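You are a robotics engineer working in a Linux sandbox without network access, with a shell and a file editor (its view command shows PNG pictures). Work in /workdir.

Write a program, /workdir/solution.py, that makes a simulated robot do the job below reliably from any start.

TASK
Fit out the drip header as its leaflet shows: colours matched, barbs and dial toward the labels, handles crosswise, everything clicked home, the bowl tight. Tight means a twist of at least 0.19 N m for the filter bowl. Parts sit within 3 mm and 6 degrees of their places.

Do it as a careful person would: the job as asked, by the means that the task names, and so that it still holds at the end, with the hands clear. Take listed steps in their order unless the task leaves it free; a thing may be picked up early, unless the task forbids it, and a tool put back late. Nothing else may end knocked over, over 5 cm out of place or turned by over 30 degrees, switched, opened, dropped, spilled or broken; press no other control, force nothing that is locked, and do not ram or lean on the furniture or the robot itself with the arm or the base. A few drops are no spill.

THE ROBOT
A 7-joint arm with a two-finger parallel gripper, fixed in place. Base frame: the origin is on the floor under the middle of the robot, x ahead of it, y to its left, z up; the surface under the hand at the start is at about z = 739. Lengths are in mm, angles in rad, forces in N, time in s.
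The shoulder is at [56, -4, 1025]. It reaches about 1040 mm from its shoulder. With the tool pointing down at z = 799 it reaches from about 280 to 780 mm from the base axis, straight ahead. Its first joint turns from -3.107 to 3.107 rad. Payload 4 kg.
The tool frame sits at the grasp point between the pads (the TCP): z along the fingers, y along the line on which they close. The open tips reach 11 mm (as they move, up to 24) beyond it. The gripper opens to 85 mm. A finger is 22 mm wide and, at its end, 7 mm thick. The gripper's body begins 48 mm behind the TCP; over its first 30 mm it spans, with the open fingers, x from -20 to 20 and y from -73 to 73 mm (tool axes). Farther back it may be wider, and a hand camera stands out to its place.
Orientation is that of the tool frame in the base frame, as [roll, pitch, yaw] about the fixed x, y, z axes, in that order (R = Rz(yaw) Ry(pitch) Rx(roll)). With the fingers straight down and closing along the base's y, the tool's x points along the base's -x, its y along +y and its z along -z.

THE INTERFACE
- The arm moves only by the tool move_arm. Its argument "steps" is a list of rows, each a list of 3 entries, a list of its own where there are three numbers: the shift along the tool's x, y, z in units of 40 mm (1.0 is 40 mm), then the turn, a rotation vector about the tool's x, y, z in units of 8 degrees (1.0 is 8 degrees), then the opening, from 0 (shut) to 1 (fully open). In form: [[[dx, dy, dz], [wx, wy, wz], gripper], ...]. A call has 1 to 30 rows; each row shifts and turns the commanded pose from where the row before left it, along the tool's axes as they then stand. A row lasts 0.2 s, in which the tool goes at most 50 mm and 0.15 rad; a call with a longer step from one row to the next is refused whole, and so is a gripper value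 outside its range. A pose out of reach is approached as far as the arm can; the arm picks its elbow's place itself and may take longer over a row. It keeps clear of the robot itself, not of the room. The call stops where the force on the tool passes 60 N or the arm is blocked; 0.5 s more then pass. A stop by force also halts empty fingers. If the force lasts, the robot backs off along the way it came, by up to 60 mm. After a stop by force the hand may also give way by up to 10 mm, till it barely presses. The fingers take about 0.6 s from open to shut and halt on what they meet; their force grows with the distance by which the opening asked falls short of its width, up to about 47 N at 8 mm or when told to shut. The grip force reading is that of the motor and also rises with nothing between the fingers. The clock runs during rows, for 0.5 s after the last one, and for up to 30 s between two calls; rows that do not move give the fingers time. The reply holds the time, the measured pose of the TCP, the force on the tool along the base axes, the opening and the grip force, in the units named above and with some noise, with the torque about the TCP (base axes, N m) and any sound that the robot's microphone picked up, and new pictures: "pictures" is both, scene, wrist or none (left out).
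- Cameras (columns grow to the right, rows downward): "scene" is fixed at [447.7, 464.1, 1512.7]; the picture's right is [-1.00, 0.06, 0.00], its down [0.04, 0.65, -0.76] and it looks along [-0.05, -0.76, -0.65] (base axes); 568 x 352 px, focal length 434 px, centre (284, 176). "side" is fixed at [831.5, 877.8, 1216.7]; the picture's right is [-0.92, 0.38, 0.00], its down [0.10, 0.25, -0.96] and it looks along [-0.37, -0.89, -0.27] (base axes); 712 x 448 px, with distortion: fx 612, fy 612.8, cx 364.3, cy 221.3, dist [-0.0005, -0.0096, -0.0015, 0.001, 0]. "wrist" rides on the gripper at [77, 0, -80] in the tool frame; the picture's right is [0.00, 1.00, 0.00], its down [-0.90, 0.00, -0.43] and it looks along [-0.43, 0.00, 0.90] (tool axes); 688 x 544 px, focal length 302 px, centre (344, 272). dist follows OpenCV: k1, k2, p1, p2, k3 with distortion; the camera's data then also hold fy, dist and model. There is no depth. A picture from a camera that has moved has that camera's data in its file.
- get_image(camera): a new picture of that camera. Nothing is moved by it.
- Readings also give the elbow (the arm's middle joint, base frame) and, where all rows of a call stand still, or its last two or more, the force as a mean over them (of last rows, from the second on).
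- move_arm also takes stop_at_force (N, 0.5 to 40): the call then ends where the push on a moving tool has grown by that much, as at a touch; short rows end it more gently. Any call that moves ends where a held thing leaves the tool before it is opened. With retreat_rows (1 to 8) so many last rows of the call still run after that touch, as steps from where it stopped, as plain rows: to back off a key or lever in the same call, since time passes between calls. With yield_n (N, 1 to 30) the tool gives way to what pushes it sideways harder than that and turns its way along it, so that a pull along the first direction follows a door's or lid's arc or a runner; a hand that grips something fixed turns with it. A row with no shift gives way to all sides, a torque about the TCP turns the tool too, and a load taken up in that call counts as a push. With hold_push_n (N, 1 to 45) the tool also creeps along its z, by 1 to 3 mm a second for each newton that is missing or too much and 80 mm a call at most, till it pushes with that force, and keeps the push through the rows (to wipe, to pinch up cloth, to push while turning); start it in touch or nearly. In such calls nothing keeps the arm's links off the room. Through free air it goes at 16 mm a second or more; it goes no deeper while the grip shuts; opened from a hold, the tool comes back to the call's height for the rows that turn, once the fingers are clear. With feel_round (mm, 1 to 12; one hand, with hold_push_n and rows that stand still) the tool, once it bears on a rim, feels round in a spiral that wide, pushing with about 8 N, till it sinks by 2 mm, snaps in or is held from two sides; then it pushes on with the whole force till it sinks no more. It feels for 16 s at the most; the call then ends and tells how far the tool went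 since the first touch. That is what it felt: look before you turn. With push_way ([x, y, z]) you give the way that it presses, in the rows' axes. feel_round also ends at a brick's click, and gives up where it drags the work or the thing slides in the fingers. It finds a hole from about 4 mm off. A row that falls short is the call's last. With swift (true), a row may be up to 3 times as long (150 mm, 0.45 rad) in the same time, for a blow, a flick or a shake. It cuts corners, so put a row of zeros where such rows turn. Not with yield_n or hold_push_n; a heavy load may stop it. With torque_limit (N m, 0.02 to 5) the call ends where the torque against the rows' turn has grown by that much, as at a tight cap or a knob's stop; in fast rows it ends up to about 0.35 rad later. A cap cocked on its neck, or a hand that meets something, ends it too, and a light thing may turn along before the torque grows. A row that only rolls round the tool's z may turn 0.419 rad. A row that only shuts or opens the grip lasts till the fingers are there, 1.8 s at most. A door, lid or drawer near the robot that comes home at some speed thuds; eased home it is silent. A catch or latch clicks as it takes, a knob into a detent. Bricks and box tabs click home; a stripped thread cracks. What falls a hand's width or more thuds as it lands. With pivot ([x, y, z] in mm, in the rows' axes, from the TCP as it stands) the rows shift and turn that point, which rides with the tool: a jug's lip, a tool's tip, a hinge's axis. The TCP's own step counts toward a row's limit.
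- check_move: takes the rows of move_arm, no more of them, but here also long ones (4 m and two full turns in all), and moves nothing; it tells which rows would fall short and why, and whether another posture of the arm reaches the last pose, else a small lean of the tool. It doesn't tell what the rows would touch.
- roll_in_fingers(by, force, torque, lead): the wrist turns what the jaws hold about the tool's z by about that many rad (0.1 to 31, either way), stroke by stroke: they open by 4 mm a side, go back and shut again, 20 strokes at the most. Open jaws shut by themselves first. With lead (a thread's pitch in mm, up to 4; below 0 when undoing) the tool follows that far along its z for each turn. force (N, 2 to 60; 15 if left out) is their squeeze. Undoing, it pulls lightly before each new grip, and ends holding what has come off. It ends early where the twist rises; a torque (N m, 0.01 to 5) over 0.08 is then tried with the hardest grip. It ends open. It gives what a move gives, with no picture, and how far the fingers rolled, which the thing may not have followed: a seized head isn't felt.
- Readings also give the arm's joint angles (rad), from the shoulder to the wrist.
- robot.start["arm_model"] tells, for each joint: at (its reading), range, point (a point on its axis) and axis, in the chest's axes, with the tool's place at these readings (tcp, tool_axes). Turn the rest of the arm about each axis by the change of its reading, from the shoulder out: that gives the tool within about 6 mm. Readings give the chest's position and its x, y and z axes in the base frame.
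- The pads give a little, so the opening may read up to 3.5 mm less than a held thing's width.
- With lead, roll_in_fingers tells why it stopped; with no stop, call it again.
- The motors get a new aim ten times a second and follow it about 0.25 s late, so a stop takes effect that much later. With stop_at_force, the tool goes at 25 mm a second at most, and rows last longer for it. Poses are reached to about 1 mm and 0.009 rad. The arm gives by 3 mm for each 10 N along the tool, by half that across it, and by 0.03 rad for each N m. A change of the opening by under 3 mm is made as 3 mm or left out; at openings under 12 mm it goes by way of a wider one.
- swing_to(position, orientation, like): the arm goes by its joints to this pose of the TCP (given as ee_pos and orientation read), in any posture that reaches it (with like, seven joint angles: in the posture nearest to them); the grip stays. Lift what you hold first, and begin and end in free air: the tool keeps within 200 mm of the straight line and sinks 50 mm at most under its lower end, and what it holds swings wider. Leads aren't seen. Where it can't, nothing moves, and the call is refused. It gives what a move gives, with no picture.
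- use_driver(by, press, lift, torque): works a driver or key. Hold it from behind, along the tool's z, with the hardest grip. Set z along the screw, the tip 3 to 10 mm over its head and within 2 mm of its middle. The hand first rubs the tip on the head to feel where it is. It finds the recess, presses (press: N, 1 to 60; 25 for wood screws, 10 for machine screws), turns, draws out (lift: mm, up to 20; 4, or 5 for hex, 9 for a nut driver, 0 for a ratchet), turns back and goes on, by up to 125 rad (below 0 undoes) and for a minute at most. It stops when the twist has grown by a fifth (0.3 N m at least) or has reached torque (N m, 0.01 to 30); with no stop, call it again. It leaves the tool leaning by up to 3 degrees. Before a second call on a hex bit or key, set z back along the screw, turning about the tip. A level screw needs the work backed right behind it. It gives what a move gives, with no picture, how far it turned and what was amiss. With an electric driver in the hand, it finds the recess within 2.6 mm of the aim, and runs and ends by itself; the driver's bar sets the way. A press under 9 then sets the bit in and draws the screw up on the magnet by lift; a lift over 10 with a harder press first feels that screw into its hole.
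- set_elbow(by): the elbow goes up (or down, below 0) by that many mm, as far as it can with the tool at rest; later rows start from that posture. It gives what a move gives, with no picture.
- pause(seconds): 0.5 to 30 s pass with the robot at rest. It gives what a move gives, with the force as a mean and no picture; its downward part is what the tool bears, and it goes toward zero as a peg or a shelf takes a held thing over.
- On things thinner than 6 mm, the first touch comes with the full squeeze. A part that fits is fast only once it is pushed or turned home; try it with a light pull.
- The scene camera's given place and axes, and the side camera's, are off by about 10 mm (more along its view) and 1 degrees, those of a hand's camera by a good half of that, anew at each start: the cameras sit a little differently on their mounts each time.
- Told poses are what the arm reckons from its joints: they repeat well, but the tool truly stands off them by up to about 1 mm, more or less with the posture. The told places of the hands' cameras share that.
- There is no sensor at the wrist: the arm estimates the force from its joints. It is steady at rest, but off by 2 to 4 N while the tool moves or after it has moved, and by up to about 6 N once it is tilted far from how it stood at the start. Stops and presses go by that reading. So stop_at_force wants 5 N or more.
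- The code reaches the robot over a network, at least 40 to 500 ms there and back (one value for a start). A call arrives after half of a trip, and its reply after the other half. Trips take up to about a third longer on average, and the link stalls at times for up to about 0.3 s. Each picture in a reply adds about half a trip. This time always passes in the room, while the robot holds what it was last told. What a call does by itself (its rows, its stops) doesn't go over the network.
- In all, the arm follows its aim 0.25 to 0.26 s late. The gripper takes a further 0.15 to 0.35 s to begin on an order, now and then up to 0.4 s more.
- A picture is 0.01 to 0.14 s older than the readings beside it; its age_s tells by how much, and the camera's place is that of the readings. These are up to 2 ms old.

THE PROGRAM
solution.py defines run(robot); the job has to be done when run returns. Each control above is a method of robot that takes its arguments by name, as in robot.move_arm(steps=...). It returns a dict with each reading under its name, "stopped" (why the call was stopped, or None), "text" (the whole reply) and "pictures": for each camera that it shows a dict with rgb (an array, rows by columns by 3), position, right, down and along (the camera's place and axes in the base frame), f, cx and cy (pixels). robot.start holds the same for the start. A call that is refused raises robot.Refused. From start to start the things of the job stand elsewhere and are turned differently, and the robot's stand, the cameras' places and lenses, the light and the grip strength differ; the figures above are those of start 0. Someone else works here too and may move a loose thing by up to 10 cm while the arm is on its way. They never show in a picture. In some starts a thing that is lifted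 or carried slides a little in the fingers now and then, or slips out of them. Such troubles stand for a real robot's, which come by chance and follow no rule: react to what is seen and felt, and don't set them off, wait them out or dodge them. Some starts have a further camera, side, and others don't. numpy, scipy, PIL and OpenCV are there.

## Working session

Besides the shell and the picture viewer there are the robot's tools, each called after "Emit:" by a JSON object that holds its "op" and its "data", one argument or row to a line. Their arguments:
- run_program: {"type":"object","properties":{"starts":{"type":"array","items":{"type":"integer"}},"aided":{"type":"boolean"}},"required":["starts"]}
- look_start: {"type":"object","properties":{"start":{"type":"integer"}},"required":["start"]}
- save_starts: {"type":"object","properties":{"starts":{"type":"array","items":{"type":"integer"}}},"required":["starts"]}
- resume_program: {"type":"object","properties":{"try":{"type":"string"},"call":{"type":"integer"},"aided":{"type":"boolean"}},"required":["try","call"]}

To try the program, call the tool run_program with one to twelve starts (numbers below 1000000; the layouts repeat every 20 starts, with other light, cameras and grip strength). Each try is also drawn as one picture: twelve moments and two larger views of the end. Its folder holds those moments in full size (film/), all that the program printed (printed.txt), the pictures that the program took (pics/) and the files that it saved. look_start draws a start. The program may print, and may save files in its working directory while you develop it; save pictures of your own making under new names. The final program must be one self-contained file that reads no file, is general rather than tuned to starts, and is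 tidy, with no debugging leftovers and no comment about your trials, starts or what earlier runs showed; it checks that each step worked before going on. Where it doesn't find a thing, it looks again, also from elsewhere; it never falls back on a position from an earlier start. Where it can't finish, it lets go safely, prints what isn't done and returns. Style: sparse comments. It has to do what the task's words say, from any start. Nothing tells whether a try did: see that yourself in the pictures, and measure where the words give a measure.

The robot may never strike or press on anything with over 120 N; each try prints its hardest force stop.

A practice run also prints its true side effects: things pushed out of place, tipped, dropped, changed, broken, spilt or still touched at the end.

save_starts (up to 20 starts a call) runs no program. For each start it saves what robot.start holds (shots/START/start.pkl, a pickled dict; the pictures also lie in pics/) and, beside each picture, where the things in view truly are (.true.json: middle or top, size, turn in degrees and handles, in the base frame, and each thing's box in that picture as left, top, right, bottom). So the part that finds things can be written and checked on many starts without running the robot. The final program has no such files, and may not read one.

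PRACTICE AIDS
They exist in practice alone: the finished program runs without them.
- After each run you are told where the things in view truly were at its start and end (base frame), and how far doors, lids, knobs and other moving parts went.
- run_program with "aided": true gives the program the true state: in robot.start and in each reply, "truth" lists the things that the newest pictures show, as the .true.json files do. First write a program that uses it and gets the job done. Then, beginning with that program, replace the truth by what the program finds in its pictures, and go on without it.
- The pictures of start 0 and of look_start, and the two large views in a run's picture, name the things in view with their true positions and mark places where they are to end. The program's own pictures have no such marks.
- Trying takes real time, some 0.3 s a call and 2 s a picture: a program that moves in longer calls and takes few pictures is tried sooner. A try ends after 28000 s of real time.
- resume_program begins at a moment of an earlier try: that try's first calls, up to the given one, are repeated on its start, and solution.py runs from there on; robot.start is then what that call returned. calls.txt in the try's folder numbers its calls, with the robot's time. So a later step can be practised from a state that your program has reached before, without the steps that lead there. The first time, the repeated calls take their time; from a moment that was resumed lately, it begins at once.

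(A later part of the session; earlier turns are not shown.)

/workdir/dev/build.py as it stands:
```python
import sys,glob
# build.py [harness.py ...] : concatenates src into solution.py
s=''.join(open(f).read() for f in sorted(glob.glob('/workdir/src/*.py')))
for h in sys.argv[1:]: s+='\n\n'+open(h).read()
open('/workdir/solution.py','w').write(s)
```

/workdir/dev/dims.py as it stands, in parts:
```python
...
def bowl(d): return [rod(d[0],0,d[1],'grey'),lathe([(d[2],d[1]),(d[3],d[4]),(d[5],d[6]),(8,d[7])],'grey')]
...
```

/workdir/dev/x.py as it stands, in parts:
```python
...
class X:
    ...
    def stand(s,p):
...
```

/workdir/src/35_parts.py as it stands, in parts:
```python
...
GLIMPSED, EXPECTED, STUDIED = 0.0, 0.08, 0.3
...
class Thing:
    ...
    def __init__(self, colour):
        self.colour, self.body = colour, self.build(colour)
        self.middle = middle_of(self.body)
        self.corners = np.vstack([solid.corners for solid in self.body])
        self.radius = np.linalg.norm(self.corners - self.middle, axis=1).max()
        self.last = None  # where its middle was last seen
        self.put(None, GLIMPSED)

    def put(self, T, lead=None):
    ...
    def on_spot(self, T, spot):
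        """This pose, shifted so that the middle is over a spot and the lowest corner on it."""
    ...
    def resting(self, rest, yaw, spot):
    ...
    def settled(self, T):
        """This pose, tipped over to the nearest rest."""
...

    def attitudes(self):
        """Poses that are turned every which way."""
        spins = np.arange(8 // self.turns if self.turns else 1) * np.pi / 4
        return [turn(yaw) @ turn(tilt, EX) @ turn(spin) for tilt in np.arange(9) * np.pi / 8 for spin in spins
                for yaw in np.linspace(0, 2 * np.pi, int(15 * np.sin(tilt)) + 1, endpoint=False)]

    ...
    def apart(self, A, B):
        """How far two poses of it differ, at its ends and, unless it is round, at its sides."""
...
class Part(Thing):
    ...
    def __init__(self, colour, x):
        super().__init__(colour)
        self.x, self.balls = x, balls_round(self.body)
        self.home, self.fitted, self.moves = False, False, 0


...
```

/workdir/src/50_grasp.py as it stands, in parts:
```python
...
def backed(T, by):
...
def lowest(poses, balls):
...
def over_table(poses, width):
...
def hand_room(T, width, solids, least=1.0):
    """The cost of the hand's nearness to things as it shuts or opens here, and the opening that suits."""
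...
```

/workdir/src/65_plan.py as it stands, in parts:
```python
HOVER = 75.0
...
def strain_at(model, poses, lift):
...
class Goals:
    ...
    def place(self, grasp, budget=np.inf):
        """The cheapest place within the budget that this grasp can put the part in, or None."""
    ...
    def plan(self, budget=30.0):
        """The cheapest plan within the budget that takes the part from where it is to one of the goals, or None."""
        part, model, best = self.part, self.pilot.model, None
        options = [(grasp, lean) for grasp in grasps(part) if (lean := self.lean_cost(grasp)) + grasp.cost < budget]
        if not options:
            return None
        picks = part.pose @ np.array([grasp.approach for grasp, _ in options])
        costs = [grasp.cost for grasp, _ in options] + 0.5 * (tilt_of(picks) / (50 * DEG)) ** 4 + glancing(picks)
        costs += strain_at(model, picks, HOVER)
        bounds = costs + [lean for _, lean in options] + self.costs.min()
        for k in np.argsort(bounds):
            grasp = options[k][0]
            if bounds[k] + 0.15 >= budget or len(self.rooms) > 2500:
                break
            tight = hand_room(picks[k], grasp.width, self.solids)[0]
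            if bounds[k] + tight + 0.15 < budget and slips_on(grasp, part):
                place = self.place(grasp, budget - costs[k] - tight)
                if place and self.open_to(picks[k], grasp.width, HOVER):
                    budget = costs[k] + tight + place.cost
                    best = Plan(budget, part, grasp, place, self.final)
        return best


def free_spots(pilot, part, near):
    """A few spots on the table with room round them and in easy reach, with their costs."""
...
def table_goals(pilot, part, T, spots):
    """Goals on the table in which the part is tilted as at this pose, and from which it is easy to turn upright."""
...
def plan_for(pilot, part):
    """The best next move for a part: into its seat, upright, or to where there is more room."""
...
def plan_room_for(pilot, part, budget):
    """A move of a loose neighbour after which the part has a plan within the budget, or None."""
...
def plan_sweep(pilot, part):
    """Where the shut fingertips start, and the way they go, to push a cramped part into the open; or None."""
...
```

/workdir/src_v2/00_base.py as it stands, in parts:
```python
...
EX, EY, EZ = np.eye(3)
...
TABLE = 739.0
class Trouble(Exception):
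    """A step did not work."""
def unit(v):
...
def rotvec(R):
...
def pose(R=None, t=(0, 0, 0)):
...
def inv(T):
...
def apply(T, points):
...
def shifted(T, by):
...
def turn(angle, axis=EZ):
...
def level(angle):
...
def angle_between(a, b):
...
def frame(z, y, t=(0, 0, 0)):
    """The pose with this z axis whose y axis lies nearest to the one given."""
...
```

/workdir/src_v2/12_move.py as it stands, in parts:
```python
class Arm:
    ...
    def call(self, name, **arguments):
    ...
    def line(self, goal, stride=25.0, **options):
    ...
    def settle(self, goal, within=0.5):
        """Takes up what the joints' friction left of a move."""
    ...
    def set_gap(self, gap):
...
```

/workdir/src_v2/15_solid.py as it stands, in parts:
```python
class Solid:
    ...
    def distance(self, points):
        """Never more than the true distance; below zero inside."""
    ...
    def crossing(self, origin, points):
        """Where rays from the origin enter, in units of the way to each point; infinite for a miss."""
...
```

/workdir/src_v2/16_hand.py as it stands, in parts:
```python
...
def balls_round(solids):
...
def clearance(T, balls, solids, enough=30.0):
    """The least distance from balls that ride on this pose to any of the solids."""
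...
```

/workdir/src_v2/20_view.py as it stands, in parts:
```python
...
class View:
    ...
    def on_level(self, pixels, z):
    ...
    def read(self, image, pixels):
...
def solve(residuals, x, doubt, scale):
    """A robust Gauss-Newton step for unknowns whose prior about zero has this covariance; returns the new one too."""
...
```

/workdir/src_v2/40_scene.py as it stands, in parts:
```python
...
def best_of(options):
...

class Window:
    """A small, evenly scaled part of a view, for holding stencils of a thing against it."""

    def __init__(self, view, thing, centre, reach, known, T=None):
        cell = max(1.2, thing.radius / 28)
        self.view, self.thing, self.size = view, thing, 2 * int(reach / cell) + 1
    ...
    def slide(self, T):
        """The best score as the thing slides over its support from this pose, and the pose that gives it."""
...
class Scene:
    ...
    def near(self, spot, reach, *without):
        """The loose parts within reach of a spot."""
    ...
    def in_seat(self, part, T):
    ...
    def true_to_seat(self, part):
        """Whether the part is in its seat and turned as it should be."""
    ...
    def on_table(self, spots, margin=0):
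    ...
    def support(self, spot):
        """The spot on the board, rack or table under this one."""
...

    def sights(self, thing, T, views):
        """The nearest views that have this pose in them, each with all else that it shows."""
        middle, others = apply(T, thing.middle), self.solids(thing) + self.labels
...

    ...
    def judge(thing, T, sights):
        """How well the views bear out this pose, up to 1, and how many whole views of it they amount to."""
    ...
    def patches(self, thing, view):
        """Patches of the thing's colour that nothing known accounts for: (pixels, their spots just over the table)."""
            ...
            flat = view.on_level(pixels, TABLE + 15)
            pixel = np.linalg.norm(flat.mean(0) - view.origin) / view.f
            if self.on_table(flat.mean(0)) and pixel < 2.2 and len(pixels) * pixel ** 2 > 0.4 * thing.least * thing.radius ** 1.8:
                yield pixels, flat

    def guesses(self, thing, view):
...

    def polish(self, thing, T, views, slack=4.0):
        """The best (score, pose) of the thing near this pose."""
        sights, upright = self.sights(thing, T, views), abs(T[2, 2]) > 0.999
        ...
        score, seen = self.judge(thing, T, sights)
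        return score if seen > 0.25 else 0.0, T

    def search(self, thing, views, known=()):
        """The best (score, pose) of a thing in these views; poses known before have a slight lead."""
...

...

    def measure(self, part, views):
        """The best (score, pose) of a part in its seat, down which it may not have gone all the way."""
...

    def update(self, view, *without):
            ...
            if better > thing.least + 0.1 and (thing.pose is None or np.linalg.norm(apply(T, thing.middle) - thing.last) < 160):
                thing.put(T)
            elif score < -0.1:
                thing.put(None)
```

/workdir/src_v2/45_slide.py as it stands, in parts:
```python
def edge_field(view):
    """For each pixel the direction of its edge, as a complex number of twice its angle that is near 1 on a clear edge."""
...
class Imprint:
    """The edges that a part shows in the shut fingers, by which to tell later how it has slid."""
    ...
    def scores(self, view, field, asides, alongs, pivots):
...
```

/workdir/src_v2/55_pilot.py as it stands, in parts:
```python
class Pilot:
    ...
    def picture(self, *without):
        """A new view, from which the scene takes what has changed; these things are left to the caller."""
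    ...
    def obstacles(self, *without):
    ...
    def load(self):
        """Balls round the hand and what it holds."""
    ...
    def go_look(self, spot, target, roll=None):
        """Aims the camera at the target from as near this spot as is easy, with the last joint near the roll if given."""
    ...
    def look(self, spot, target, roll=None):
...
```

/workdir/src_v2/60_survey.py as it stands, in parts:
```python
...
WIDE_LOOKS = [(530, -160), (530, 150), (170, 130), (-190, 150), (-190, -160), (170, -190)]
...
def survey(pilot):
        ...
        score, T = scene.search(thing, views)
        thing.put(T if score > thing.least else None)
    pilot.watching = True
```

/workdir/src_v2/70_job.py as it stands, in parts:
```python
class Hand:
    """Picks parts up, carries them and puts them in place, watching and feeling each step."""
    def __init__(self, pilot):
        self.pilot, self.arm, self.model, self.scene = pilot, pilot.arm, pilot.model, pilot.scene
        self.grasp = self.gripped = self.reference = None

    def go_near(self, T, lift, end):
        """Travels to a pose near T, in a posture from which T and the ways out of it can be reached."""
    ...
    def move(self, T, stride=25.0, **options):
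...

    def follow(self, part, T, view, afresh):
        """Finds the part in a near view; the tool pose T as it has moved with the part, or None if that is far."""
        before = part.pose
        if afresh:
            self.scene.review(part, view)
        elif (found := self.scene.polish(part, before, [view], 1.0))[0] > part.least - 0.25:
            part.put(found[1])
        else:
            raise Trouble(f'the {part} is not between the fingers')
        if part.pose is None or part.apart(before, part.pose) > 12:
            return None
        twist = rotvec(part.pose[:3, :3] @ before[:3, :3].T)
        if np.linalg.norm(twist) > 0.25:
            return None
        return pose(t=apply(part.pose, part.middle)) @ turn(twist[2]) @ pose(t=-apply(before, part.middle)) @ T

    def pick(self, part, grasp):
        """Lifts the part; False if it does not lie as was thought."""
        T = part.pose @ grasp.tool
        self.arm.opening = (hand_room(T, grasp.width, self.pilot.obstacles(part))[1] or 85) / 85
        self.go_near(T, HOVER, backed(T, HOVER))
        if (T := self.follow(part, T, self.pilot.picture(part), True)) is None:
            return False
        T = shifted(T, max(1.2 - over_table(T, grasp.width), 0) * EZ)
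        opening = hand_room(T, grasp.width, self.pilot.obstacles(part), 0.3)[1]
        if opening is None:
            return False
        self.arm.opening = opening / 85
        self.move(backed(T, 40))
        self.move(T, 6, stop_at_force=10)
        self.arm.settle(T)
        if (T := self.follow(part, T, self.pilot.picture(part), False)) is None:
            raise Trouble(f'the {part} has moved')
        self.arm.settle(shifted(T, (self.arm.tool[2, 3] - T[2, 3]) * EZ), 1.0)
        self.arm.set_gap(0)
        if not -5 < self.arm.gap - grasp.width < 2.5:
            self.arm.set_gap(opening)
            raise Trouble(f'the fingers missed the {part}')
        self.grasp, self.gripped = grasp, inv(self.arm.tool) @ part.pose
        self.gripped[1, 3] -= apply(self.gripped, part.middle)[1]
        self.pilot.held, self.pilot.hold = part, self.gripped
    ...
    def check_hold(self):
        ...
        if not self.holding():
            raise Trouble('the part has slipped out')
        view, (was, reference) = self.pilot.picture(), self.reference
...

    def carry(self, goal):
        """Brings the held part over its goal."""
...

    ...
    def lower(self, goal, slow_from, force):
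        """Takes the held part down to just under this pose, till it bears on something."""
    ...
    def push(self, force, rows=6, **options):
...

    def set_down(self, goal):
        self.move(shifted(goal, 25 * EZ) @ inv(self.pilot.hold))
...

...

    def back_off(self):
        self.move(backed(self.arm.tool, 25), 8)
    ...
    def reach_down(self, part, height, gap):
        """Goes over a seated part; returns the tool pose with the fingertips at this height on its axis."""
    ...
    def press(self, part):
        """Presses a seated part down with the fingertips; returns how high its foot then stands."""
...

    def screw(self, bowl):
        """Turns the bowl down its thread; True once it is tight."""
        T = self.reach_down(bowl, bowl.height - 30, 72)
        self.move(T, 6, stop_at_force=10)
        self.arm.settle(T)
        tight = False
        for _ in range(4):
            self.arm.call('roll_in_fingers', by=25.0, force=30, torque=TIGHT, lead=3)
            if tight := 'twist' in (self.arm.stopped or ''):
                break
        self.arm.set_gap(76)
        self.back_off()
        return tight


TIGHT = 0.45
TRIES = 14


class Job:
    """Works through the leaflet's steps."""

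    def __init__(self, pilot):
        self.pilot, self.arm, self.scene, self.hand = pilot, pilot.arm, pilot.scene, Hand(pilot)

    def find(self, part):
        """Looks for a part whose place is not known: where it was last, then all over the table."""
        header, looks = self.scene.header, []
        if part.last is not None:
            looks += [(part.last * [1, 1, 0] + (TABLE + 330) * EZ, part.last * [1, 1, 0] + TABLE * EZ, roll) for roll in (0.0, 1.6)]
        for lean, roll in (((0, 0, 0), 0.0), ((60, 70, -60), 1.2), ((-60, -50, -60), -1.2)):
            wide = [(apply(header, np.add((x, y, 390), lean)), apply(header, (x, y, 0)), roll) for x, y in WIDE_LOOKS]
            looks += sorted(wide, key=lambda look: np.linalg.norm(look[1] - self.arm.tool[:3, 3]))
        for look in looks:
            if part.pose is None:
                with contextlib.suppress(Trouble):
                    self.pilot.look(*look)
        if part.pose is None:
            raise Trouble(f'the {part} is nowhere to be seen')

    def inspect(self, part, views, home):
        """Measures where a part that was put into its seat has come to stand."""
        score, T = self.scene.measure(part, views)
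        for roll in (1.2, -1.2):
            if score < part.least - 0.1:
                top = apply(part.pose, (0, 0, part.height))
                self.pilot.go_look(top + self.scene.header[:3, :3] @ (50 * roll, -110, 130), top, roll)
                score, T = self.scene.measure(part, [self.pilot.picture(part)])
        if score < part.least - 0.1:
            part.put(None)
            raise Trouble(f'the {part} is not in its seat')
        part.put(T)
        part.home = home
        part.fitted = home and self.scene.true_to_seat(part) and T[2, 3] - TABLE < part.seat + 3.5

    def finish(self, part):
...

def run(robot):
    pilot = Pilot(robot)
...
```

```bash
cd /workdir; python3 - <<'EOF'
import re
def sub(f,a,b,n=1):
    s=open(f).read(); assert s.count(a)>=1,(f,a); s=s.replace(a,b) if n==0 else s.replace(a,b,n); open(f,'w').write(s)
# parts
f='src/35_parts.py'
sub(f,"""        self.last = None  # where its middle was last seen
""","""        self.balls = balls_round(self.body)
        self.last, self.mirages = None, []  # where its middle was last seen, and where it only seemed to be
""")
sub(f,"""        self.x, self.balls = x, balls_round(self.body)
        self.home, self.fitted, self.moves = False, False, 0
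""","""        self.x, self.home, self.fitted = x, False, False
        self.moves, self.misses = 0, []  # how often it has been set down, and the tool's poses that failed to lift it
""")
sub(f,"""    def attitudes(self):
""","""    def flipped(self, T):
        return T @ pose(t=self.corners[:, 2].max() * EZ) @ turn(np.pi, EX)

    def attitudes(self):
""")
# scene
f='src/40_scene.py'
sub(f,'''class Window:
''','''def meeting(rays):
    """The point nearest to some rays, each given by two points, and how far they pass it."""
    starts = np.array([a for a, _ in rays])
    across = np.array([np.eye(3) - np.outer(unit(b - a), unit(b - a)) for a, b in rays])
    point = np.linalg.solve(across.sum(0) + 1e-9 * np.eye(3), np.einsum('kij,kj->i', across, starts))
    return point, np.linalg.norm(np.einsum('kij,kj->ki', across, point - starts), axis=1).mean()


class Window:
''')
sub(f,'''    def sights(self, thing, T, views):
''','''    def landing(self, part, T):
        """Where a part that falls from this pose may be looked for first."""
        seat = self.seat(part)[:3, 3]
        if T[2, 2] > 0.9 and np.hypot(*(T[:2, 3] - seat[:2])) < 8:
            return frame(EZ, T[:3, 1], seat)
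        return part.on_spot(part.settled(T), self.support(apply(T, part.middle)))

    def possible(self, thing, T):
        """Whether there is room for the thing at this pose; an upright part may stand in a hole."""
        if apply(T, thing.corners)[:, 2].min() < TABLE - 6:
            return False
        in_hole = abs(T[2, 2]) > 0.9 and isinstance(thing, Part)
        solids = [self.leaflet] + [s for part in self.parts if part is not thing and not part.fitted for s in part.solids]
        return clearance(T, thing.balls, solids if in_hole else self.solids(thing), 0) > -7

    def sights(self, thing, T, views):
''')
sub(f,'''            if self.on_table(flat.mean(0)) and pixel < 2.2 and len(pixels) * pixel ** 2 > 0.4 * thing.least * thing.radius ** 1.8:
                yield pixels, flat
''','''            if self.on_table(flat.mean(0)) and pixel < 2.2 and len(pixels) * pixel ** 2 > 0.4 * thing.least * thing.radius ** 1.8:
                yield pixels, flat
''')
sub(f,'''    def polish(self, thing, T, views, slack=4.0):
''','''    def tumbled(self, thing, views):
        """Rough poses that are turned any way, with their scores, where the thing's patches in two views meet."""
        known, spots = self.solids(thing) + self.labels, []
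        rays = [[(view.origin, view.on_level(pixels.mean(0), TABLE)) for pixels, _ in self.patches(thing, view)] for view in views]
        meetings = [meeting(pair) for a, b in itertools.combinations(rays, 2) for pair in itertools.product(a, b)]
        for spot, miss in sorted(meetings, key=lambda option: option[1] + np.linalg.norm(option[0] - thing.last) / 15):
            if miss < thing.radius / 4 and 0 < spot[2] - TABLE < 170 and all(np.linalg.norm(spot - other) > thing.radius for other in spots):
                spots.append(spot)
        for spot in spots[:2]:
            windows = [Window(view, thing, spot, 1.6 * thing.radius + 10, known)
                       for view, _ in self.sights(thing, pose(t=spot - thing.middle), views)]
            for T in thing.attitudes() if len(windows) > 1 else ():
                slid = [window.slide(shifted(T, spot - apply(T, thing.middle))) for window in windows]
                middle, miss = meeting([(window.view.origin, apply(S, thing.middle)) for window, (_, S) in zip(windows, slid)])
                yield np.mean([score for score, _ in slid]) - miss / 30, shifted(T, middle - apply(T, thing.middle))

    def polish(self, thing, T, views, slack=4.0):
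''')
sub(f,'''        return score if seen > 0.25 else 0.0, T
''','''        return score - 0.3 * (not self.possible(thing, T)) if seen > 0.25 else 0.0, T
''')
s=open(f).read(); a=s.index('    def search(self'); b=s.index('    def measure(self')
s=s[:a]+'''    def shortlist(self, thing, guesses, tried=()):
        """The best few of these (score, pose) that differ from each other and from those tried."""
        guesses, chosen = sorted(guesses, key=lambda guess: -guess[0]), []
        for score, T in guesses:
            if (score > max(0.1, guesses[0][0] - 0.35) and len(chosen) < 8
                    and all(thing.apart(T, other) > 6 for other in [*tried, *chosen])
                    and all(np.linalg.norm(apply(T, thing.middle) - spot) > 30 for spot in thing.mirages)):
                chosen.append(T)
        return chosen

    def search(self, thing, views, known=()):
        """The best (score, pose) of a thing in these views; poses known before have the thing's lead."""
        rack = self.racks[1].pose
        if isinstance(thing, Spine) and rack is not None:
            in_rack = best_of(self.polish(thing, pose(t=apply(rack, (x, 0, 6))), views, 0.7) for x in (-40, 40))
            if in_rack[0] > thing.least:
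                return in_rack
        guesses = self.shortlist(thing, [guess for view in views for guess in self.guesses(thing, view)], known)
        found = [self.polish(thing, T, views, 2.5 if thing.lead == STUDIED else 4.0) for T in known]
        return best_of([(score + thing.lead, T) for score, T in found] + [self.polish(thing, T, views) for T in guesses])

    def study(self, part, views, rough):
        """The best (score, pose) of a part in views from several sides, however it lies; the rough one is to be beaten."""
        found = [rough, self.polish(part, rough[1], views, 8.0)]
        if best_of(found)[0] < 0.85:
            guesses = self.shortlist(part, self.tumbled(part, views))
            options = [self.polish(part, self.polish(part, T @ turn(0.05, EX), views, 8.0)[1], views) for T in guesses]
            found += [(score - 0.04, T) for score, T in options]
        if part.shading:
            found.append(self.polish(part, part.flipped(best_of(found)[1]), views))
        return best_of(found)

    def review(self, part, view):
        """Finds a part and its neighbours anew in a near view."""
        for other in self.near(part.last, 100, part):
            score, T = self.polish(other, other.pose, [view], 2.0)
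            other.put(T if score > other.least + 0.1 else other.pose)
        seated = self.in_seat(part, part.pose)
        score, T = self.measure(part, [view]) if seated else self.search(part, [view], [part.pose])
        if score < part.least - 0.1:
            part.lead = GLIMPSED
        else:
            part.put(T, GLIMPSED if part.apart(T, part.pose) > 15 else None)

'''+s[b:]
s=s.replace('''                thing.put(T)
            elif score < -0.1:
                thing.put(None)
''','''                thing.put(T, GLIMPSED)
            elif score < -0.1:
                thing.lead = GLIMPSED
''')
open(f,'w').write(s)
sub('src/60_survey.py','thing.put(T if score > thing.least else None)','thing.put(T if score > thing.least else None, EXPECTED)')
# slide
f='src/45_slide.py'
s=open(f).read()
s+='''
    def find(self, view):
        """How well a later view shows the same edges, up to 1, and the part's pose in the tool's frame by them."""
        field = edge_field(view)
        still = self.scores(view, field, [0], [0], [0]).item() if len(self.points) > 20 else 1.0
        if still > 0.6:
            return still, self.hold
        ranges = np.arange(-8, 8.1, 0.5), np.arange(-14, 14.1, 0.5), np.arange(-0.4, 0.41, 0.025)
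        scores, (aside, along, pivot) = self.scores(view, field, *ranges), np.meshgrid(*ranges, indexing='ij')
        odds = scores - 0.006 * (1.5 * np.abs(aside) + np.abs(along) + 40 * np.abs(pivot)) - 0.15 * (np.abs(pivot) > 0.16)
        k = np.unravel_index(odds.argmax(), odds.shape)
        return scores[k], self.slide(aside[k], along[k], pivot[k]) @ self.hold if scores[k] > still + 0.08 else self.hold
'''
open(f,'w').write(s)
f='src/65_plan.py'
sub(f,"""        costs += strain_at(model, picks, HOVER)
""","""        costs += strain_at(model, picks, HOVER)
        for miss in part.misses:
            costs += 5 * (np.abs((picks - miss)[:, :3] / [0.3, 0.3, 0.3, 25]).max((1, 2)) < 1)
""")
EOF
ls runs/009_start0; grep LOOK runs/009_start0/*.txt | head -12; cat dev/L.py; cat dev/ev.sh
```

```text
calls.txt
film
film.png
log.txt
pics
printed.txt
solution.py
runs/009_start0/log.txt:LOOK red cartridge [65.0, -278.0, 746.0] -48.0 90
runs/009_start0/log.txt:LOOK red cartridge [65.0, -278.0, 746.0] -48.0 90
runs/009_start0/log.txt:LOOK red cartridge [65.0, -278.0, 746.0] -48.0 90
runs/009_start0/log.txt:LOOK green handle [49.0, -369.0, 747.0] -97.0 85
runs/009_start0/log.txt:LOOK green handle [49.0, -369.0, 747.0] -97.0 85
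runs/009_start0/log.txt:LOOK green handle [49.0, -369.0, 747.0] -97.0 85
import glob as _g, json, pickle, sys, time, os
exec(''.join(open(f).read() for f in sorted(_g.glob('/workdir/src/*.py'))))
np.set_printoptions(precision=2, suppress=True, linewidth=190)
def pic(p):
    d=json.load(open(p.replace('.png','.json'))); d['rgb']=cv2.imread(p)[...,::-1].copy(); return d
exec(open('/workdir/dev/masks.py').read())
export OMP_NUM_THREADS=1 OPENBLAS_NUM_THREADS=1; cd /workdir; (python3 dev/ev.py 0 5 6 10 13 14 21 22 23 24 27 > /tmp/e1.txt 2>&1 &  python3 dev/ev.py 28 29 30 31 32 35 36 37 38 39 > /tmp/e2.txt 2>&1; wait); cat /tmp/e1.txt /tmp/e2.txt
```

```bash
cd /workdir; python3 - <<'EOF'
def sub(f,a,b,n=1):
    s=open(f).read(); assert s.count(a)>=1,(f,a); s=s.replace(a,b) if n==0 else s.replace(a,b,n); open(f,'w').write(s)
f='src/40_scene.py'
sub(f,'''        found = [self.polish(thing, T, views, 2.5 if thing.lead == STUDIED else 4.0) for T in known]
        return best_of([(score + thing.lead, T) for score, T in found] + [self.polish(thing, T, views) for T in guesses])
''','''        old = best_of(self.polish(thing, T, views, 2.5 if thing.lead == STUDIED else 4.0) for T in known)
        new = best_of(self.polish(thing, T, views) for T in guesses)
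        return old if known and (not guesses or old[0] + thing.lead > new[0]) else new
''')
sub(f,'''        found = [rough, self.polish(part, rough[1], views, 8.0)]
''','''        seated = self.in_seat(part, rough[1])
        found = [rough, self.measure(part, views) if seated else self.polish(part, rough[1], views, 8.0)]
''')
s=open('src/60_survey.py').read()
s+='''

def vantage(scene, thing, shoulder, tried):
    """A place for the camera from which much of the thing shows, on another side of it than those tried."""
    points = apply(thing.pose, thing.balls[:, :3])
    solids = [solid for solid in scene.solids(thing) if solid.distance(thing.last) < 150]

    def cost(spot):
        hidden = np.min([solid.crossing(spot, points) for solid in solids], 0, initial=np.inf) < 0.95
        known = sum(np.exp(-(angle_between(spot - thing.last, other - thing.last) / 0.7) ** 2) for other in tried)
        return 2 * np.mean(hidden) + 3 * known + max(abs(np.hypot(*(spot - shoulder)[:2]) - 470) - 130, 0) / 100

    return min((thing.last + 140 * level(k * np.pi / 6) + 180 * EZ for k in range(12)), key=cost)


def study(pilot, thing):
    """Looks at a thing from several sides to learn how it lies; it is lost if the views don't bear it out."""
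    scene, first, views, tried = pilot.scene, thing.pose, [], []
    for _ in range(5):
        tried.append(vantage(scene, thing, pilot.model.shoulder, tried))
        with contextlib.suppress(Trouble):
            pilot.go_look(tried[-1], thing.last)
            views.append(pilot.picture(thing))
        score, T = scene.search(thing, views, [first] if thing.pose is first else [first, thing.pose])
        thing.put(T if score > 0.15 else first)
        if sum(np.linalg.norm(view.origin - thing.last) < 340 for view, _ in scene.sights(thing, thing.pose, views)) > 2:
            break
    if isinstance(thing, Part):
        score, T = scene.study(thing, views, (score, T))
    if score < thing.least:
        thing.mirages.append(thing.last)
    thing.put(T if score > thing.least else None, STUDIED)


def find(pilot, thing):
    """Makes sure of where a thing is: where it seemed to be, or else anywhere on the table."""
    header, looks = pilot.scene.header, []
    start = pilot.arm.tool[:3, 3] if thing.last is None else thing.last
    for lean, roll, least in (((0, 0, 0), 0.0, 0.25), ((60, 90, -80), 1.2, 0.1), ((-60, -70, -80), -1.2, -0.1)):
        wide = [(apply(header, np.add((x, y, 390), lean)), apply(header, (x, y, 0)), roll, least) for x, y in WIDE_LOOKS]
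        looks += sorted(wide, key=lambda look: np.linalg.norm(look[1] - start))
    while thing.pose is None or thing.lead == GLIMPSED:
        if thing.pose is not None:
            study(pilot, thing)
            continue
        if not looks:
            thing.mirages = []
            raise Trouble(f'the {thing} is nowhere to be seen')
        *look, least = looks.pop(0)
        with contextlib.suppress(Trouble):
            pilot.go_look(*look)
            score, T = pilot.scene.search(thing, [pilot.picture(thing)])
            thing.put(T if score > least else None, GLIMPSED)
'''
open('src/60_survey.py','w').write(s)

f='src/70_job.py'
s=open(f).read()
def cut(a,b,new):
    global s
    i=s.index(a); j=s.index(b,i); s=s[:i]+new+s[j:]
s=s.replace("self.grasp = self.gripped = self.reference = None","self.grasp = self.gap = self.imprint = None")
cut("    def follow(self","    def carry(self",'''    def follow(self, part, T, view, afresh):
        """Finds the part in a near view; the tool pose T as it has moved with the part, or None if that is far."""
        before = part.pose
        if afresh:
            self.scene.review(part, view)
        elif (found := self.scene.polish(part, before, [view], 1.0))[0] > part.least - 0.25:
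            part.put(found[1])
        twist = rotvec(part.pose[:3, :3] @ before[:3, :3].T)
        if part.lead == GLIMPSED or part.apart(before, part.pose) > 12 or np.linalg.norm(twist) > 0.25:
            return None
        return pose(t=apply(part.pose, part.middle)) @ turn(twist[2]) @ pose(t=-apply(before, part.middle)) @ T

    def pick(self, part, grasp):
        """Lifts the part; False if it does not lie as was thought."""
        T = part.pose @ grasp.approach
        part.misses.append(T)
        self.arm.opening = (hand_room(T, grasp.width, self.pilot.obstacles(part))[1] or 85) / 85
        self.go_near(T, HOVER, backed(T, HOVER))
        if (T := self.follow(part, T, self.pilot.picture(part), True)) is None:
            return False
        T = shifted(T, max(1.2 - over_table(T, grasp.width), 0) * EZ)
        opening = hand_room(T, grasp.width, self.pilot.obstacles(part), 0.3)[1]
        if opening is None:
            return False
        self.arm.opening = opening / 85
        self.move(backed(T, 40))
        self.move(T, 6, stop_at_force=10)
        self.arm.settle(T)
        if (T := self.follow(part, T, self.pilot.picture(part), False)) is None:
            raise Trouble(f'the {part} has moved')
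        self.arm.settle(shifted(T, (self.arm.tool[2, 3] - T[2, 3]) * EZ), 1.0)
        self.arm.set_gap(0)
        if not -5 < self.arm.gap - grasp.width < 2.5:
            self.arm.set_gap(opening)
            raise Trouble(f'the fingers missed the {part}')
        hold = inv(self.arm.tool) @ part.pose @ grasp.approach @ inv(grasp.tool)
        hold[1, 3] -= apply(hold, part.middle)[1]
        self.pilot.held, self.pilot.hold, self.grasp, self.gap = part, hold, grasp, self.arm.gap
        self.imprint = Imprint(self.pilot.picture(), part, hold, grasp.width)
        self.move(shifted(self.arm.tool, 20 * EZ), 8)
        self.move(shifted(self.arm.tool, (HOVER - 20) * EZ))
        part.misses, part.mirages = [], []
        return True

    def sweep(self, part, T, stroke):
        """Pushes a part along with the shut fingertips."""
        self.arm.set_gap(0)
        self.go_near(T, HOVER, backed(T, HOVER))
        self.move(backed(T, 35))
        self.move(T, 5, stop_at_force=8)
        self.arm.line(shifted(T, stroke), 3, stop_at_force=12)
        part.put(shifted(part.pose, self.arm.tool[:3, 3] - T[:3, 3]), GLIMPSED)
        self.move(T, 8)
        self.back_off()

    def holding(self):
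        return self.pilot.held is not None and self.arm.gap > self.grasp.width - 7

    def check_hold(self):
        """Notes how the part has slid in the fingers since they shut."""
        part = self.pilot.held
        if not self.holding():
            raise Trouble('it has slipped out of the fingers')
        if self.imprint:
            view = self.pilot.picture()
            score, self.pilot.hold = self.imprint.find(view)
            sights = [(view, self.scene.solids(part) + self.scene.labels + view.fingers)]
            unseen = score < 0.35 and self.scene.judge(part, view.tool @ self.pilot.hold, sights)[0] < 0.15
            if unseen or abs(self.arm.gap - self.gap) > 2.5:
                self.pilot.hold, self.imprint = self.imprint.hold, None
                raise Trouble('it has turned in the fingers')

''')
s=s.replace("raise Trouble('the part has slipped out')","raise Trouble('it has slipped out of the fingers')")
cut("    def set_down(self","    def back_off(self",'''    def set_down(self, place):
        """Sets the held part down and lets it go."""
        part, goal = self.pilot.held, place.goal
        for force in (7, 12):
            self.lower(goal, 8, force)
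            if self.foot() < goal[2, 3] - TABLE + 3:
                break
        landed = self.imprint and abs(self.foot() + TABLE - goal[2, 3]) < 5
        self.let_go(goal, place.opening)
        part.lead = EXPECTED if landed else GLIMPSED
        self.back_off()

    def enter(self, goal):
        """Sets the held part into its seat, feeling for the hole where it meets the rim."""
        part = self.pilot.held
        for width in (3, 6):
            above = shifted(goal, (part.over - part.seat + 10) * EZ) @ inv(self.pilot.hold)
            self.move(above)
            self.arm.settle(above)
            self.lower(goal, part.rim - part.seat + 4, part.drag + 8)
            if self.is_in(goal):
                return
            self.push(part.drag + part.feel, 2, feel_round=width)
            if self.is_in(goal):
                return
            self.move(shifted(self.arm.tool, (part.over + 15 - self.foot()) * EZ), 10)
            self.check_hold()
        raise Trouble(f'the {part} does not go in')

    def is_in(self, goal):
        """Whether the held part has gone past the rim; the bowl's thread has to hold against a light pull."""
        part = self.pilot.held
        if not self.holding():
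            raise Trouble('it has slipped out of the fingers')
        if np.hypot(*(self.arm.tool @ self.pilot.hold - goal)[:2, 3]) > 8:
            return False
        if not isinstance(part, Bowl) or self.foot() > part.rim + 4:
            return self.foot() < part.rim - 5
        start = self.arm.tool
        self.arm.line(shifted(start, 9 * EZ), 1.5, stop_at_force=9)
        caught = self.arm.tool[2, 3] < start[2, 3] + 4
        self.arm.line(shifted(start, 0.5 * EZ), 2, stop_at_force=12)
        return caught

    def push_home(self, part, forces):
        """Pushes down ever harder till the part clicks; stops where it gives way to the side."""
        start, gap = self.arm.tool, self.arm.gap
        for force in forces:
            for _ in range(4):
                if (part.clicks and self.arm.clicked) or np.hypot(*(self.arm.tool - start)[:2, 3]) > 4 or abs(self.arm.gap - gap) > 2.5:
                    return
                before = self.arm.tool[2, 3]
                self.push(force)
                if before - self.arm.tool[2, 3] < 3.5:
                    break

    def let_go(self, T, opening):
        """Opens the fingers on a part that then rests at this pose."""
        self.arm.set_gap(opening)
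        self.pilot.held.put(T)
        self.pilot.held = None

''')
cut("    def screw(self","TIGHT = ",'''    def screw(self, bowl):
        """Turns the bowl down its thread, after a turn back if it has jammed before; True once it is tight."""
        T = self.reach_down(bowl, bowl.height - 30, 72)
        self.move(T, 6, stop_at_force=10)
        self.arm.settle(T)
        if bowl.home:
            self.arm.call('roll_in_fingers', by=-5.0, force=45, torque=3 * TIGHT, lead=-3)
        tight = False
        for _ in range(4):
            self.arm.call('roll_in_fingers', by=25.0, force=30, torque=TIGHT, lead=3)
            if tight := 'twist' in (self.arm.stopped or ''):
                break
        self.arm.set_gap(76)
        self.back_off()
        return tight


''')
i=s.index("TIGHT = 0.45"); j=s.index("def run(robot)")
s=s[:i]+'''TIGHT = 0.45
TRIES = 20


class Job:
    """Works through the leaflet's steps."""

    def __init__(self, pilot):
        self.pilot, self.arm, self.scene, self.hand = pilot, pilot.arm, pilot.scene, Hand(pilot)
        self.busy = None  # the part that the hand is at

    def inspect(self, part, views):
        """Measures where a part that was put into its seat has come to stand."""
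        score, T = self.scene.measure(part, views)
        if score > part.least - 0.1:
            part.put(T, EXPECTED)
        elif not (part.home and part.clicks):
            raise Trouble(f'the {part} is not seen in its seat')

    def finish(self, part):
        """Drives home a part that stands in its seat, and feels how high it then stands."""
        self.busy, self.arm.clicked = part, False
        if isinstance(part, Bowl):
            part.home = self.hand.screw(part)
        foot = self.hand.press(part)
        if not isinstance(part, Bowl):
            part.home |= self.arm.clicked or abs(foot - part.seat + 1) < (1.5 if part.clicks else 3)
        self.inspect(part, [self.pilot.picture(part)])
        part.fitted = part.home and self.scene.true_to_seat(part) and abs(foot - part.seat) < 3
        if not part.fitted and self.scene.true_to_seat(part):
            raise Trouble(f'the {part} does not go home')

    def carry_out(self, plan):
        part, goal, hand = plan.part, plan.place.goal, self.hand
        self.busy = part
        if not hand.pick(part, plan.grasp):
            return
        part.home = False
        hand.carry(goal)
        if not self.scene.in_seat(part, goal):
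            part.moves += 1
            hand.set_down(plan.place)
            return
        self.arm.clicked = False
        hand.enter(goal)
        if plan.final:
            hand.push_home(part, part.pushes)
        foot = hand.foot()
        part.home = self.arm.clicked if part.clicks else bool(part.pushes) and abs(foot - part.seat) < 2.5
        hand.let_go(shifted(goal, np.clip(foot - part.seat, 0, part.rim - part.seat) * EZ), plan.place.opening)
        views = [self.pilot.picture(part)]
        hand.back_off()
        self.inspect(part, views + [self.pilot.picture(part)])
        part.fitted = part.home and self.scene.true_to_seat(part) and part.pose[2, 3] - TABLE < part.seat + 3.5

    def advance(self, part):
        """Makes one move toward fitting a part, once all things that may have moved are found again."""
        self.busy = None
        for thing in self.scene.things:
            if thing.pose is not None and thing is not part:
                with contextlib.suppress(Trouble):
                    find(self.pilot, thing)
        find(self.pilot, part)
        if self.scene.true_to_seat(part):
            return self.finish(part)
        plan = plan_for(self.pilot, part)
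        if not plan or plan.cost > 14:
            plan = plan_room_for(self.pilot, part, plan.cost - 5 if plan else 25) or plan
        if plan:
            return self.carry_out(plan)
        self.busy = part
        if sweep := plan_sweep(self.pilot, part):
            return self.hand.sweep(part, *sweep)
        raise Trouble(f'there is no way to take hold of the {part}')

    def recover(self):
        """Frees the hand after a step has failed; what it still holds goes down on the table."""
        pilot, arm, hand, part = self.pilot, self.arm, self.hand, self.pilot.held
        for _ in range(2):
            if hand.holding():
                with contextlib.suppress(Trouble):
                    return self.put_aside(part)
        if pilot.held:
            if hand.holding():
                arm.line(shifted(arm.tool, (TABLE - lowest(arm.tool, pilot.load())) * EZ), 4, stop_at_force=7)
            hand.let_go(self.scene.landing(part, arm.tool @ pilot.hold), hand.grasp.width + 12)
            part.moves = 0
        if self.busy:
            self.busy.lead = GLIMPSED
        if lowest(arm.tool, pilot.load()) < TABLE + 55 or clearance(arm.tool, pilot.load(), self.scene.solids()) < 20:
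            arm.line(backed(arm.tool, 50), 10, stop_at_force=25)
        return None

    def put_aside(self, part):
        hand = self.hand
        if hand.foot() < part.over + 15:
            hand.move(shifted(self.arm.tool, (part.over + 15 - hand.foot()) * EZ), 10)
        hand.check_hold()
        T, spots = self.arm.tool @ self.pilot.hold, free_spots(self.pilot, part, self.arm.tool[:3, 3])
        for rest in [part.settled(T)] + [part.resting(rest, 0, EZ) for rest in part.rests]:
            if place := table_goals(self.pilot, part, rest, spots).place(hand.grasp._replace(tool=inv(self.pilot.hold))):
                part.moves = 0
                hand.carry(place.goal)
                return hand.set_down(place)
        raise Trouble(f'there is no place for the {part}')

    def fit(self, parts):
        """Fits the parts of one step, in any order; one that gives trouble waits for the others."""
        waiting, tries = list(parts), collections.Counter()
        while waiting:
            part = waiting[0]
            tries[part] += 1
            try:
                self.advance(part)
            except Trouble as trouble:
                print(f'{part}: {trouble}')
                self.recover()
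                tries[part] += TRIES // 3 * (part.pose is None)
                waiting = waiting[1:] + [part]
            waiting = [part for part in waiting if not part.fitted and tries[part] < TRIES]
        return all(part.fitted for part in parts)

    def do(self):
        for thing in self.scene.things:
            with contextlib.suppress(Trouble):
                find(self.pilot, thing)
        for _, parts in itertools.groupby(self.scene.parts, type):
            if not self.fit(list(parts)):
                break


'''+s[j:]
open(f,'w').write(s)
EOF
python3 dev/build.py && python3 -c "import solution" ; grep -n "pressed foot\|measure.*bowl" -A0 runs/011_start*/log.txt | grep pressed | cut -c1-100
```

```text
runs/011_start13/log.txt:20:  pressed foot 64.1 click False
runs/011_start13/log.txt:28:  pressed foot 62.9 click False
runs/011_start13/log.txt:36:  pressed foot 59.6 click False
runs/011_start14/log.txt:18:  pressed foot 59.4 click False
runs/011_start14/log.txt:147:  pressed foot 58.6 click False
runs/011_start32/log.txt:167:  pressed foot 58.6 click True
runs/011_start5/log.txt:51:  pressed foot 58.9 click True
runs/011_start6/log.txt:31:  pressed foot 64.6 click False
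runs/011_start6/log.txt:39:  pressed foot 64.0 click False
runs/011_start6/log.txt:47:  pressed foot 63.3 click False
runs/011_start6/log.txt:55:  pressed foot 62.8 click False
runs/011_start6/log.txt:63:  pressed foot 59.7 click False
```

```bash
cd /workdir; sed -n 2,40p runs/011_start13/log.txt | cut -c1-190; sed -n 136,150p runs/011_start14/log.txt | cut -c1-190
```

```text
## green cartridge c22 t54 pic9 cpu33
  plan green cartridge F1.6 0/0 w14 tcp[ 0.   0.  46.4] open32 up1.00 cpu0.6
  hover pic10 moved [-0.2 -0.3 -0. ] apart 0.4 score 0.82 [err [-1.  -0.3  0. ] true [521.3  64.   16.1] yaw 91 tilt 0] 
  down pic11 moved [ 0.2 -0.  -0. ] apart 0.2 score 0.78 [err [-0.8 -0.3  0. ] true [521.3  64.   16.1] yaw 91 tilt 0] 
  picked gap 14.0 ref 0.68 off [-1.2  0.1 -0.8] [-0.1 -5.7 -0. ]
  hold pic13 score 0.62 n1 diff [ 1.5 -0.   0.3] [0.1 6.7 0.1] apart 3.4 SLID 3.5 [err [-1.  -0.  -0.4] true [196.3  -0.1 123.1] yaw 120 tilt 1]
    c43 t114 ('stop_at_force', 16) foot [195.2   3.3  69.7] F [-2.  0.  1.] gap 14.0 stopped in row 12: the force on the tool changed by as much as was asked; the commanded pose now lies on 
  NOT in foot 69.5
    c44 t123 ('hold_push_n', 19) ('feel_round', 3) foot [195.3   4.1  63.3] F [-1. -1. -0.] gap 13.7 the tool went since the first touch: [-0.3, 0.9, -6.1] | stopped in row 2: it sank and be
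  in foot 63.1
    c45 t125 ('hold_push_n', 28) foot [195.3   4.2  63. ] F [-10.  -3.  27.] gap 13.7 
  measure pic15 0.90 [194.6   3.8  64.3] rv[ -0.   -0.  119.7] [err [-0.8  1.8  0.1] true [195.3   1.9  80.1] yaw 120 tilt 12]
  -> green cartridge home False fitted False
## green cartridge c50 t130 pic15 cpu35
    c57 t141 ('stop_at_force', 7) tcp [194.6   3.4 120.7] F [-2.  0.  1.] gap 0.0 stopped in row 12: the force on the tool changed by as much as was asked; the commanded pose now lies on the
    c58 t143 ('hold_push_n', 30) tcp [195.2   3.9 120. ] F [-11.  -3.  30.] gap 0.0 
    c59 t145 ('hold_push_n', 45) tcp [196.2   3.7 119.2] F [-17.  -5.  45.] gap 0.0 
    c60 t146 ('hold_push_n', 6) tcp [196.2   3.5 119.3] F [-5. -2.  7.] gap 0.0 
  pressed foot 64.1 click False
  measure pic16 0.95 [195.4   3.9  63.3] rv[  0.    0.  120.9] [err [-0.9  1.9  0.1] true [196.3   1.9  79.1] yaw 121 tilt 11]
  -> green cartridge home False fitted False
## green cartridge c62 t147 pic16 cpu35
    c69 t157 ('stop_at_force', 7) tcp [194.9   3.8 119.5] F [-3. -1.  2.] gap 0.0 stopped in row 11: the force on the tool changed by as much as was asked; the commanded pose now lies on the
    c70 t159 ('hold_push_n', 30) tcp [194.8   3.9 118.8] F [-12.  -3.  30.] gap 0.0 
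    c71 t161 ('hold_push_n', 45) tcp [194.9   3.5 118.2] F [-16.  -4.  45.] gap 0.0 
    c72 t162 ('hold_push_n', 6) tcp [194.9   3.3 118.1] F [-6. -2.  7.] gap 0.0 
  pressed foot 62.9 click False
  measure pic17 0.96 [195.7   3.9  62.9] rv[  0.    0.  120.7] [err [-0.6  2.   0.7] true [196.3   1.9  78.1] yaw 122 tilt 10]
  -> green cartridge home False fitted False
## green cartridge c74 t164 pic17 cpu35
    c81 t174 ('stop_at_force', 7) tcp [195.7   4.5 118.1] F [-2. -1.  2.] gap 0.0 stopped in row 13: the force on the tool changed by as much as was asked; the commanded pose now lies on the
    c82 t176 ('hold_push_n', 30) tcp [195.7   4.5 117.4] F [-10.  -3.  30.] gap 0.0 
    c83 t178 ('hold_push_n', 45) tcp [195.4   3.8 114.3] F [-15.  -3.  44.] gap 0.0 
    c84 t179 ('hold_push_n', 6) tcp [195.4   3.8 114.8] F [-3.  0.  7.] gap 0.0 
  pressed foot 59.6 click False
  measure pic18 0.95 [195.7   3.9  62.3] rv[  0.   0. 120.] [err [-0.7  3.   3.1] true [196.3   0.9  75.1] yaw 122 tilt 7]
  -> green cartridge home True fitted True
## yellow cartridge c86 t180 pic18 cpu35
  plan yellow cartridge F2.7 0/0 w14 tcp[ 0.   0.  46.4] open32 up1.00 cpu2.2
  hold pic74 score -0.24 n16 diff [ 0.  -0.   0.2] [-0.1 -0.4  0.1] apart 0.4 SLID 2.8 [err [ 0.3 -2.9  1.5] true [ -0.3   1.4 153.1] yaw -48 tilt 0]
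    c330 t607 ('stop_at_force', 8) foot [ 0.1 -0.2 69.8] F [ 0.  1. -1.] gap 14.8 stopped in row 7: the force on the tool changed by as much as was asked; the commanded pose now lies on the 
  NOT in foot 69.7
    c331 t618 ('hold_push_n', 11) ('feel_round', 3) foot [-0.6 -0.7 58.9] F [-0.  1. -2.] gap 14.8 the tool went since the first touch: [-2.3, 1.9, -1.3] | heard: snap | stopped in row 2: it
  in foot 58.9
  measure pic76 0.20 [-0.1 -0.8 64.9] rv[  0.    0.  103.5] [err [ 0.2 -0.8  6.8] true [ -0.3  -0.  104.1] yaw -47 tilt 0]
  -> spine home True fitted False
## spine c336 t622 pic76 cpu58
    c345 t636 ('hold_push_n', 30) tcp [  0.4  -0.8 173.8] F [-7.  4. 30.] gap 0.0 
    c346 t638 ('hold_push_n', 45) tcp [  0.3  -0.3 173.7] F [-11.   6.  45.] gap 0.0 
    c347 t640 ('hold_push_n', 6) tcp [  0.5  -0.8 173.8] F [-2.  2. 10.] gap 0.0 
  pressed foot 58.6 click False
  measure pic77 0.54 [ 0.  -0.7 58.1] rv[  0.    0.  103.1] [err [ 0.4 -0.6 -0. ] true [ -0.3  -0.  104.1] yaw -46 tilt 0]
  -> spine home True fitted True
## disc pack c349 t641 pic77 cpu59
```

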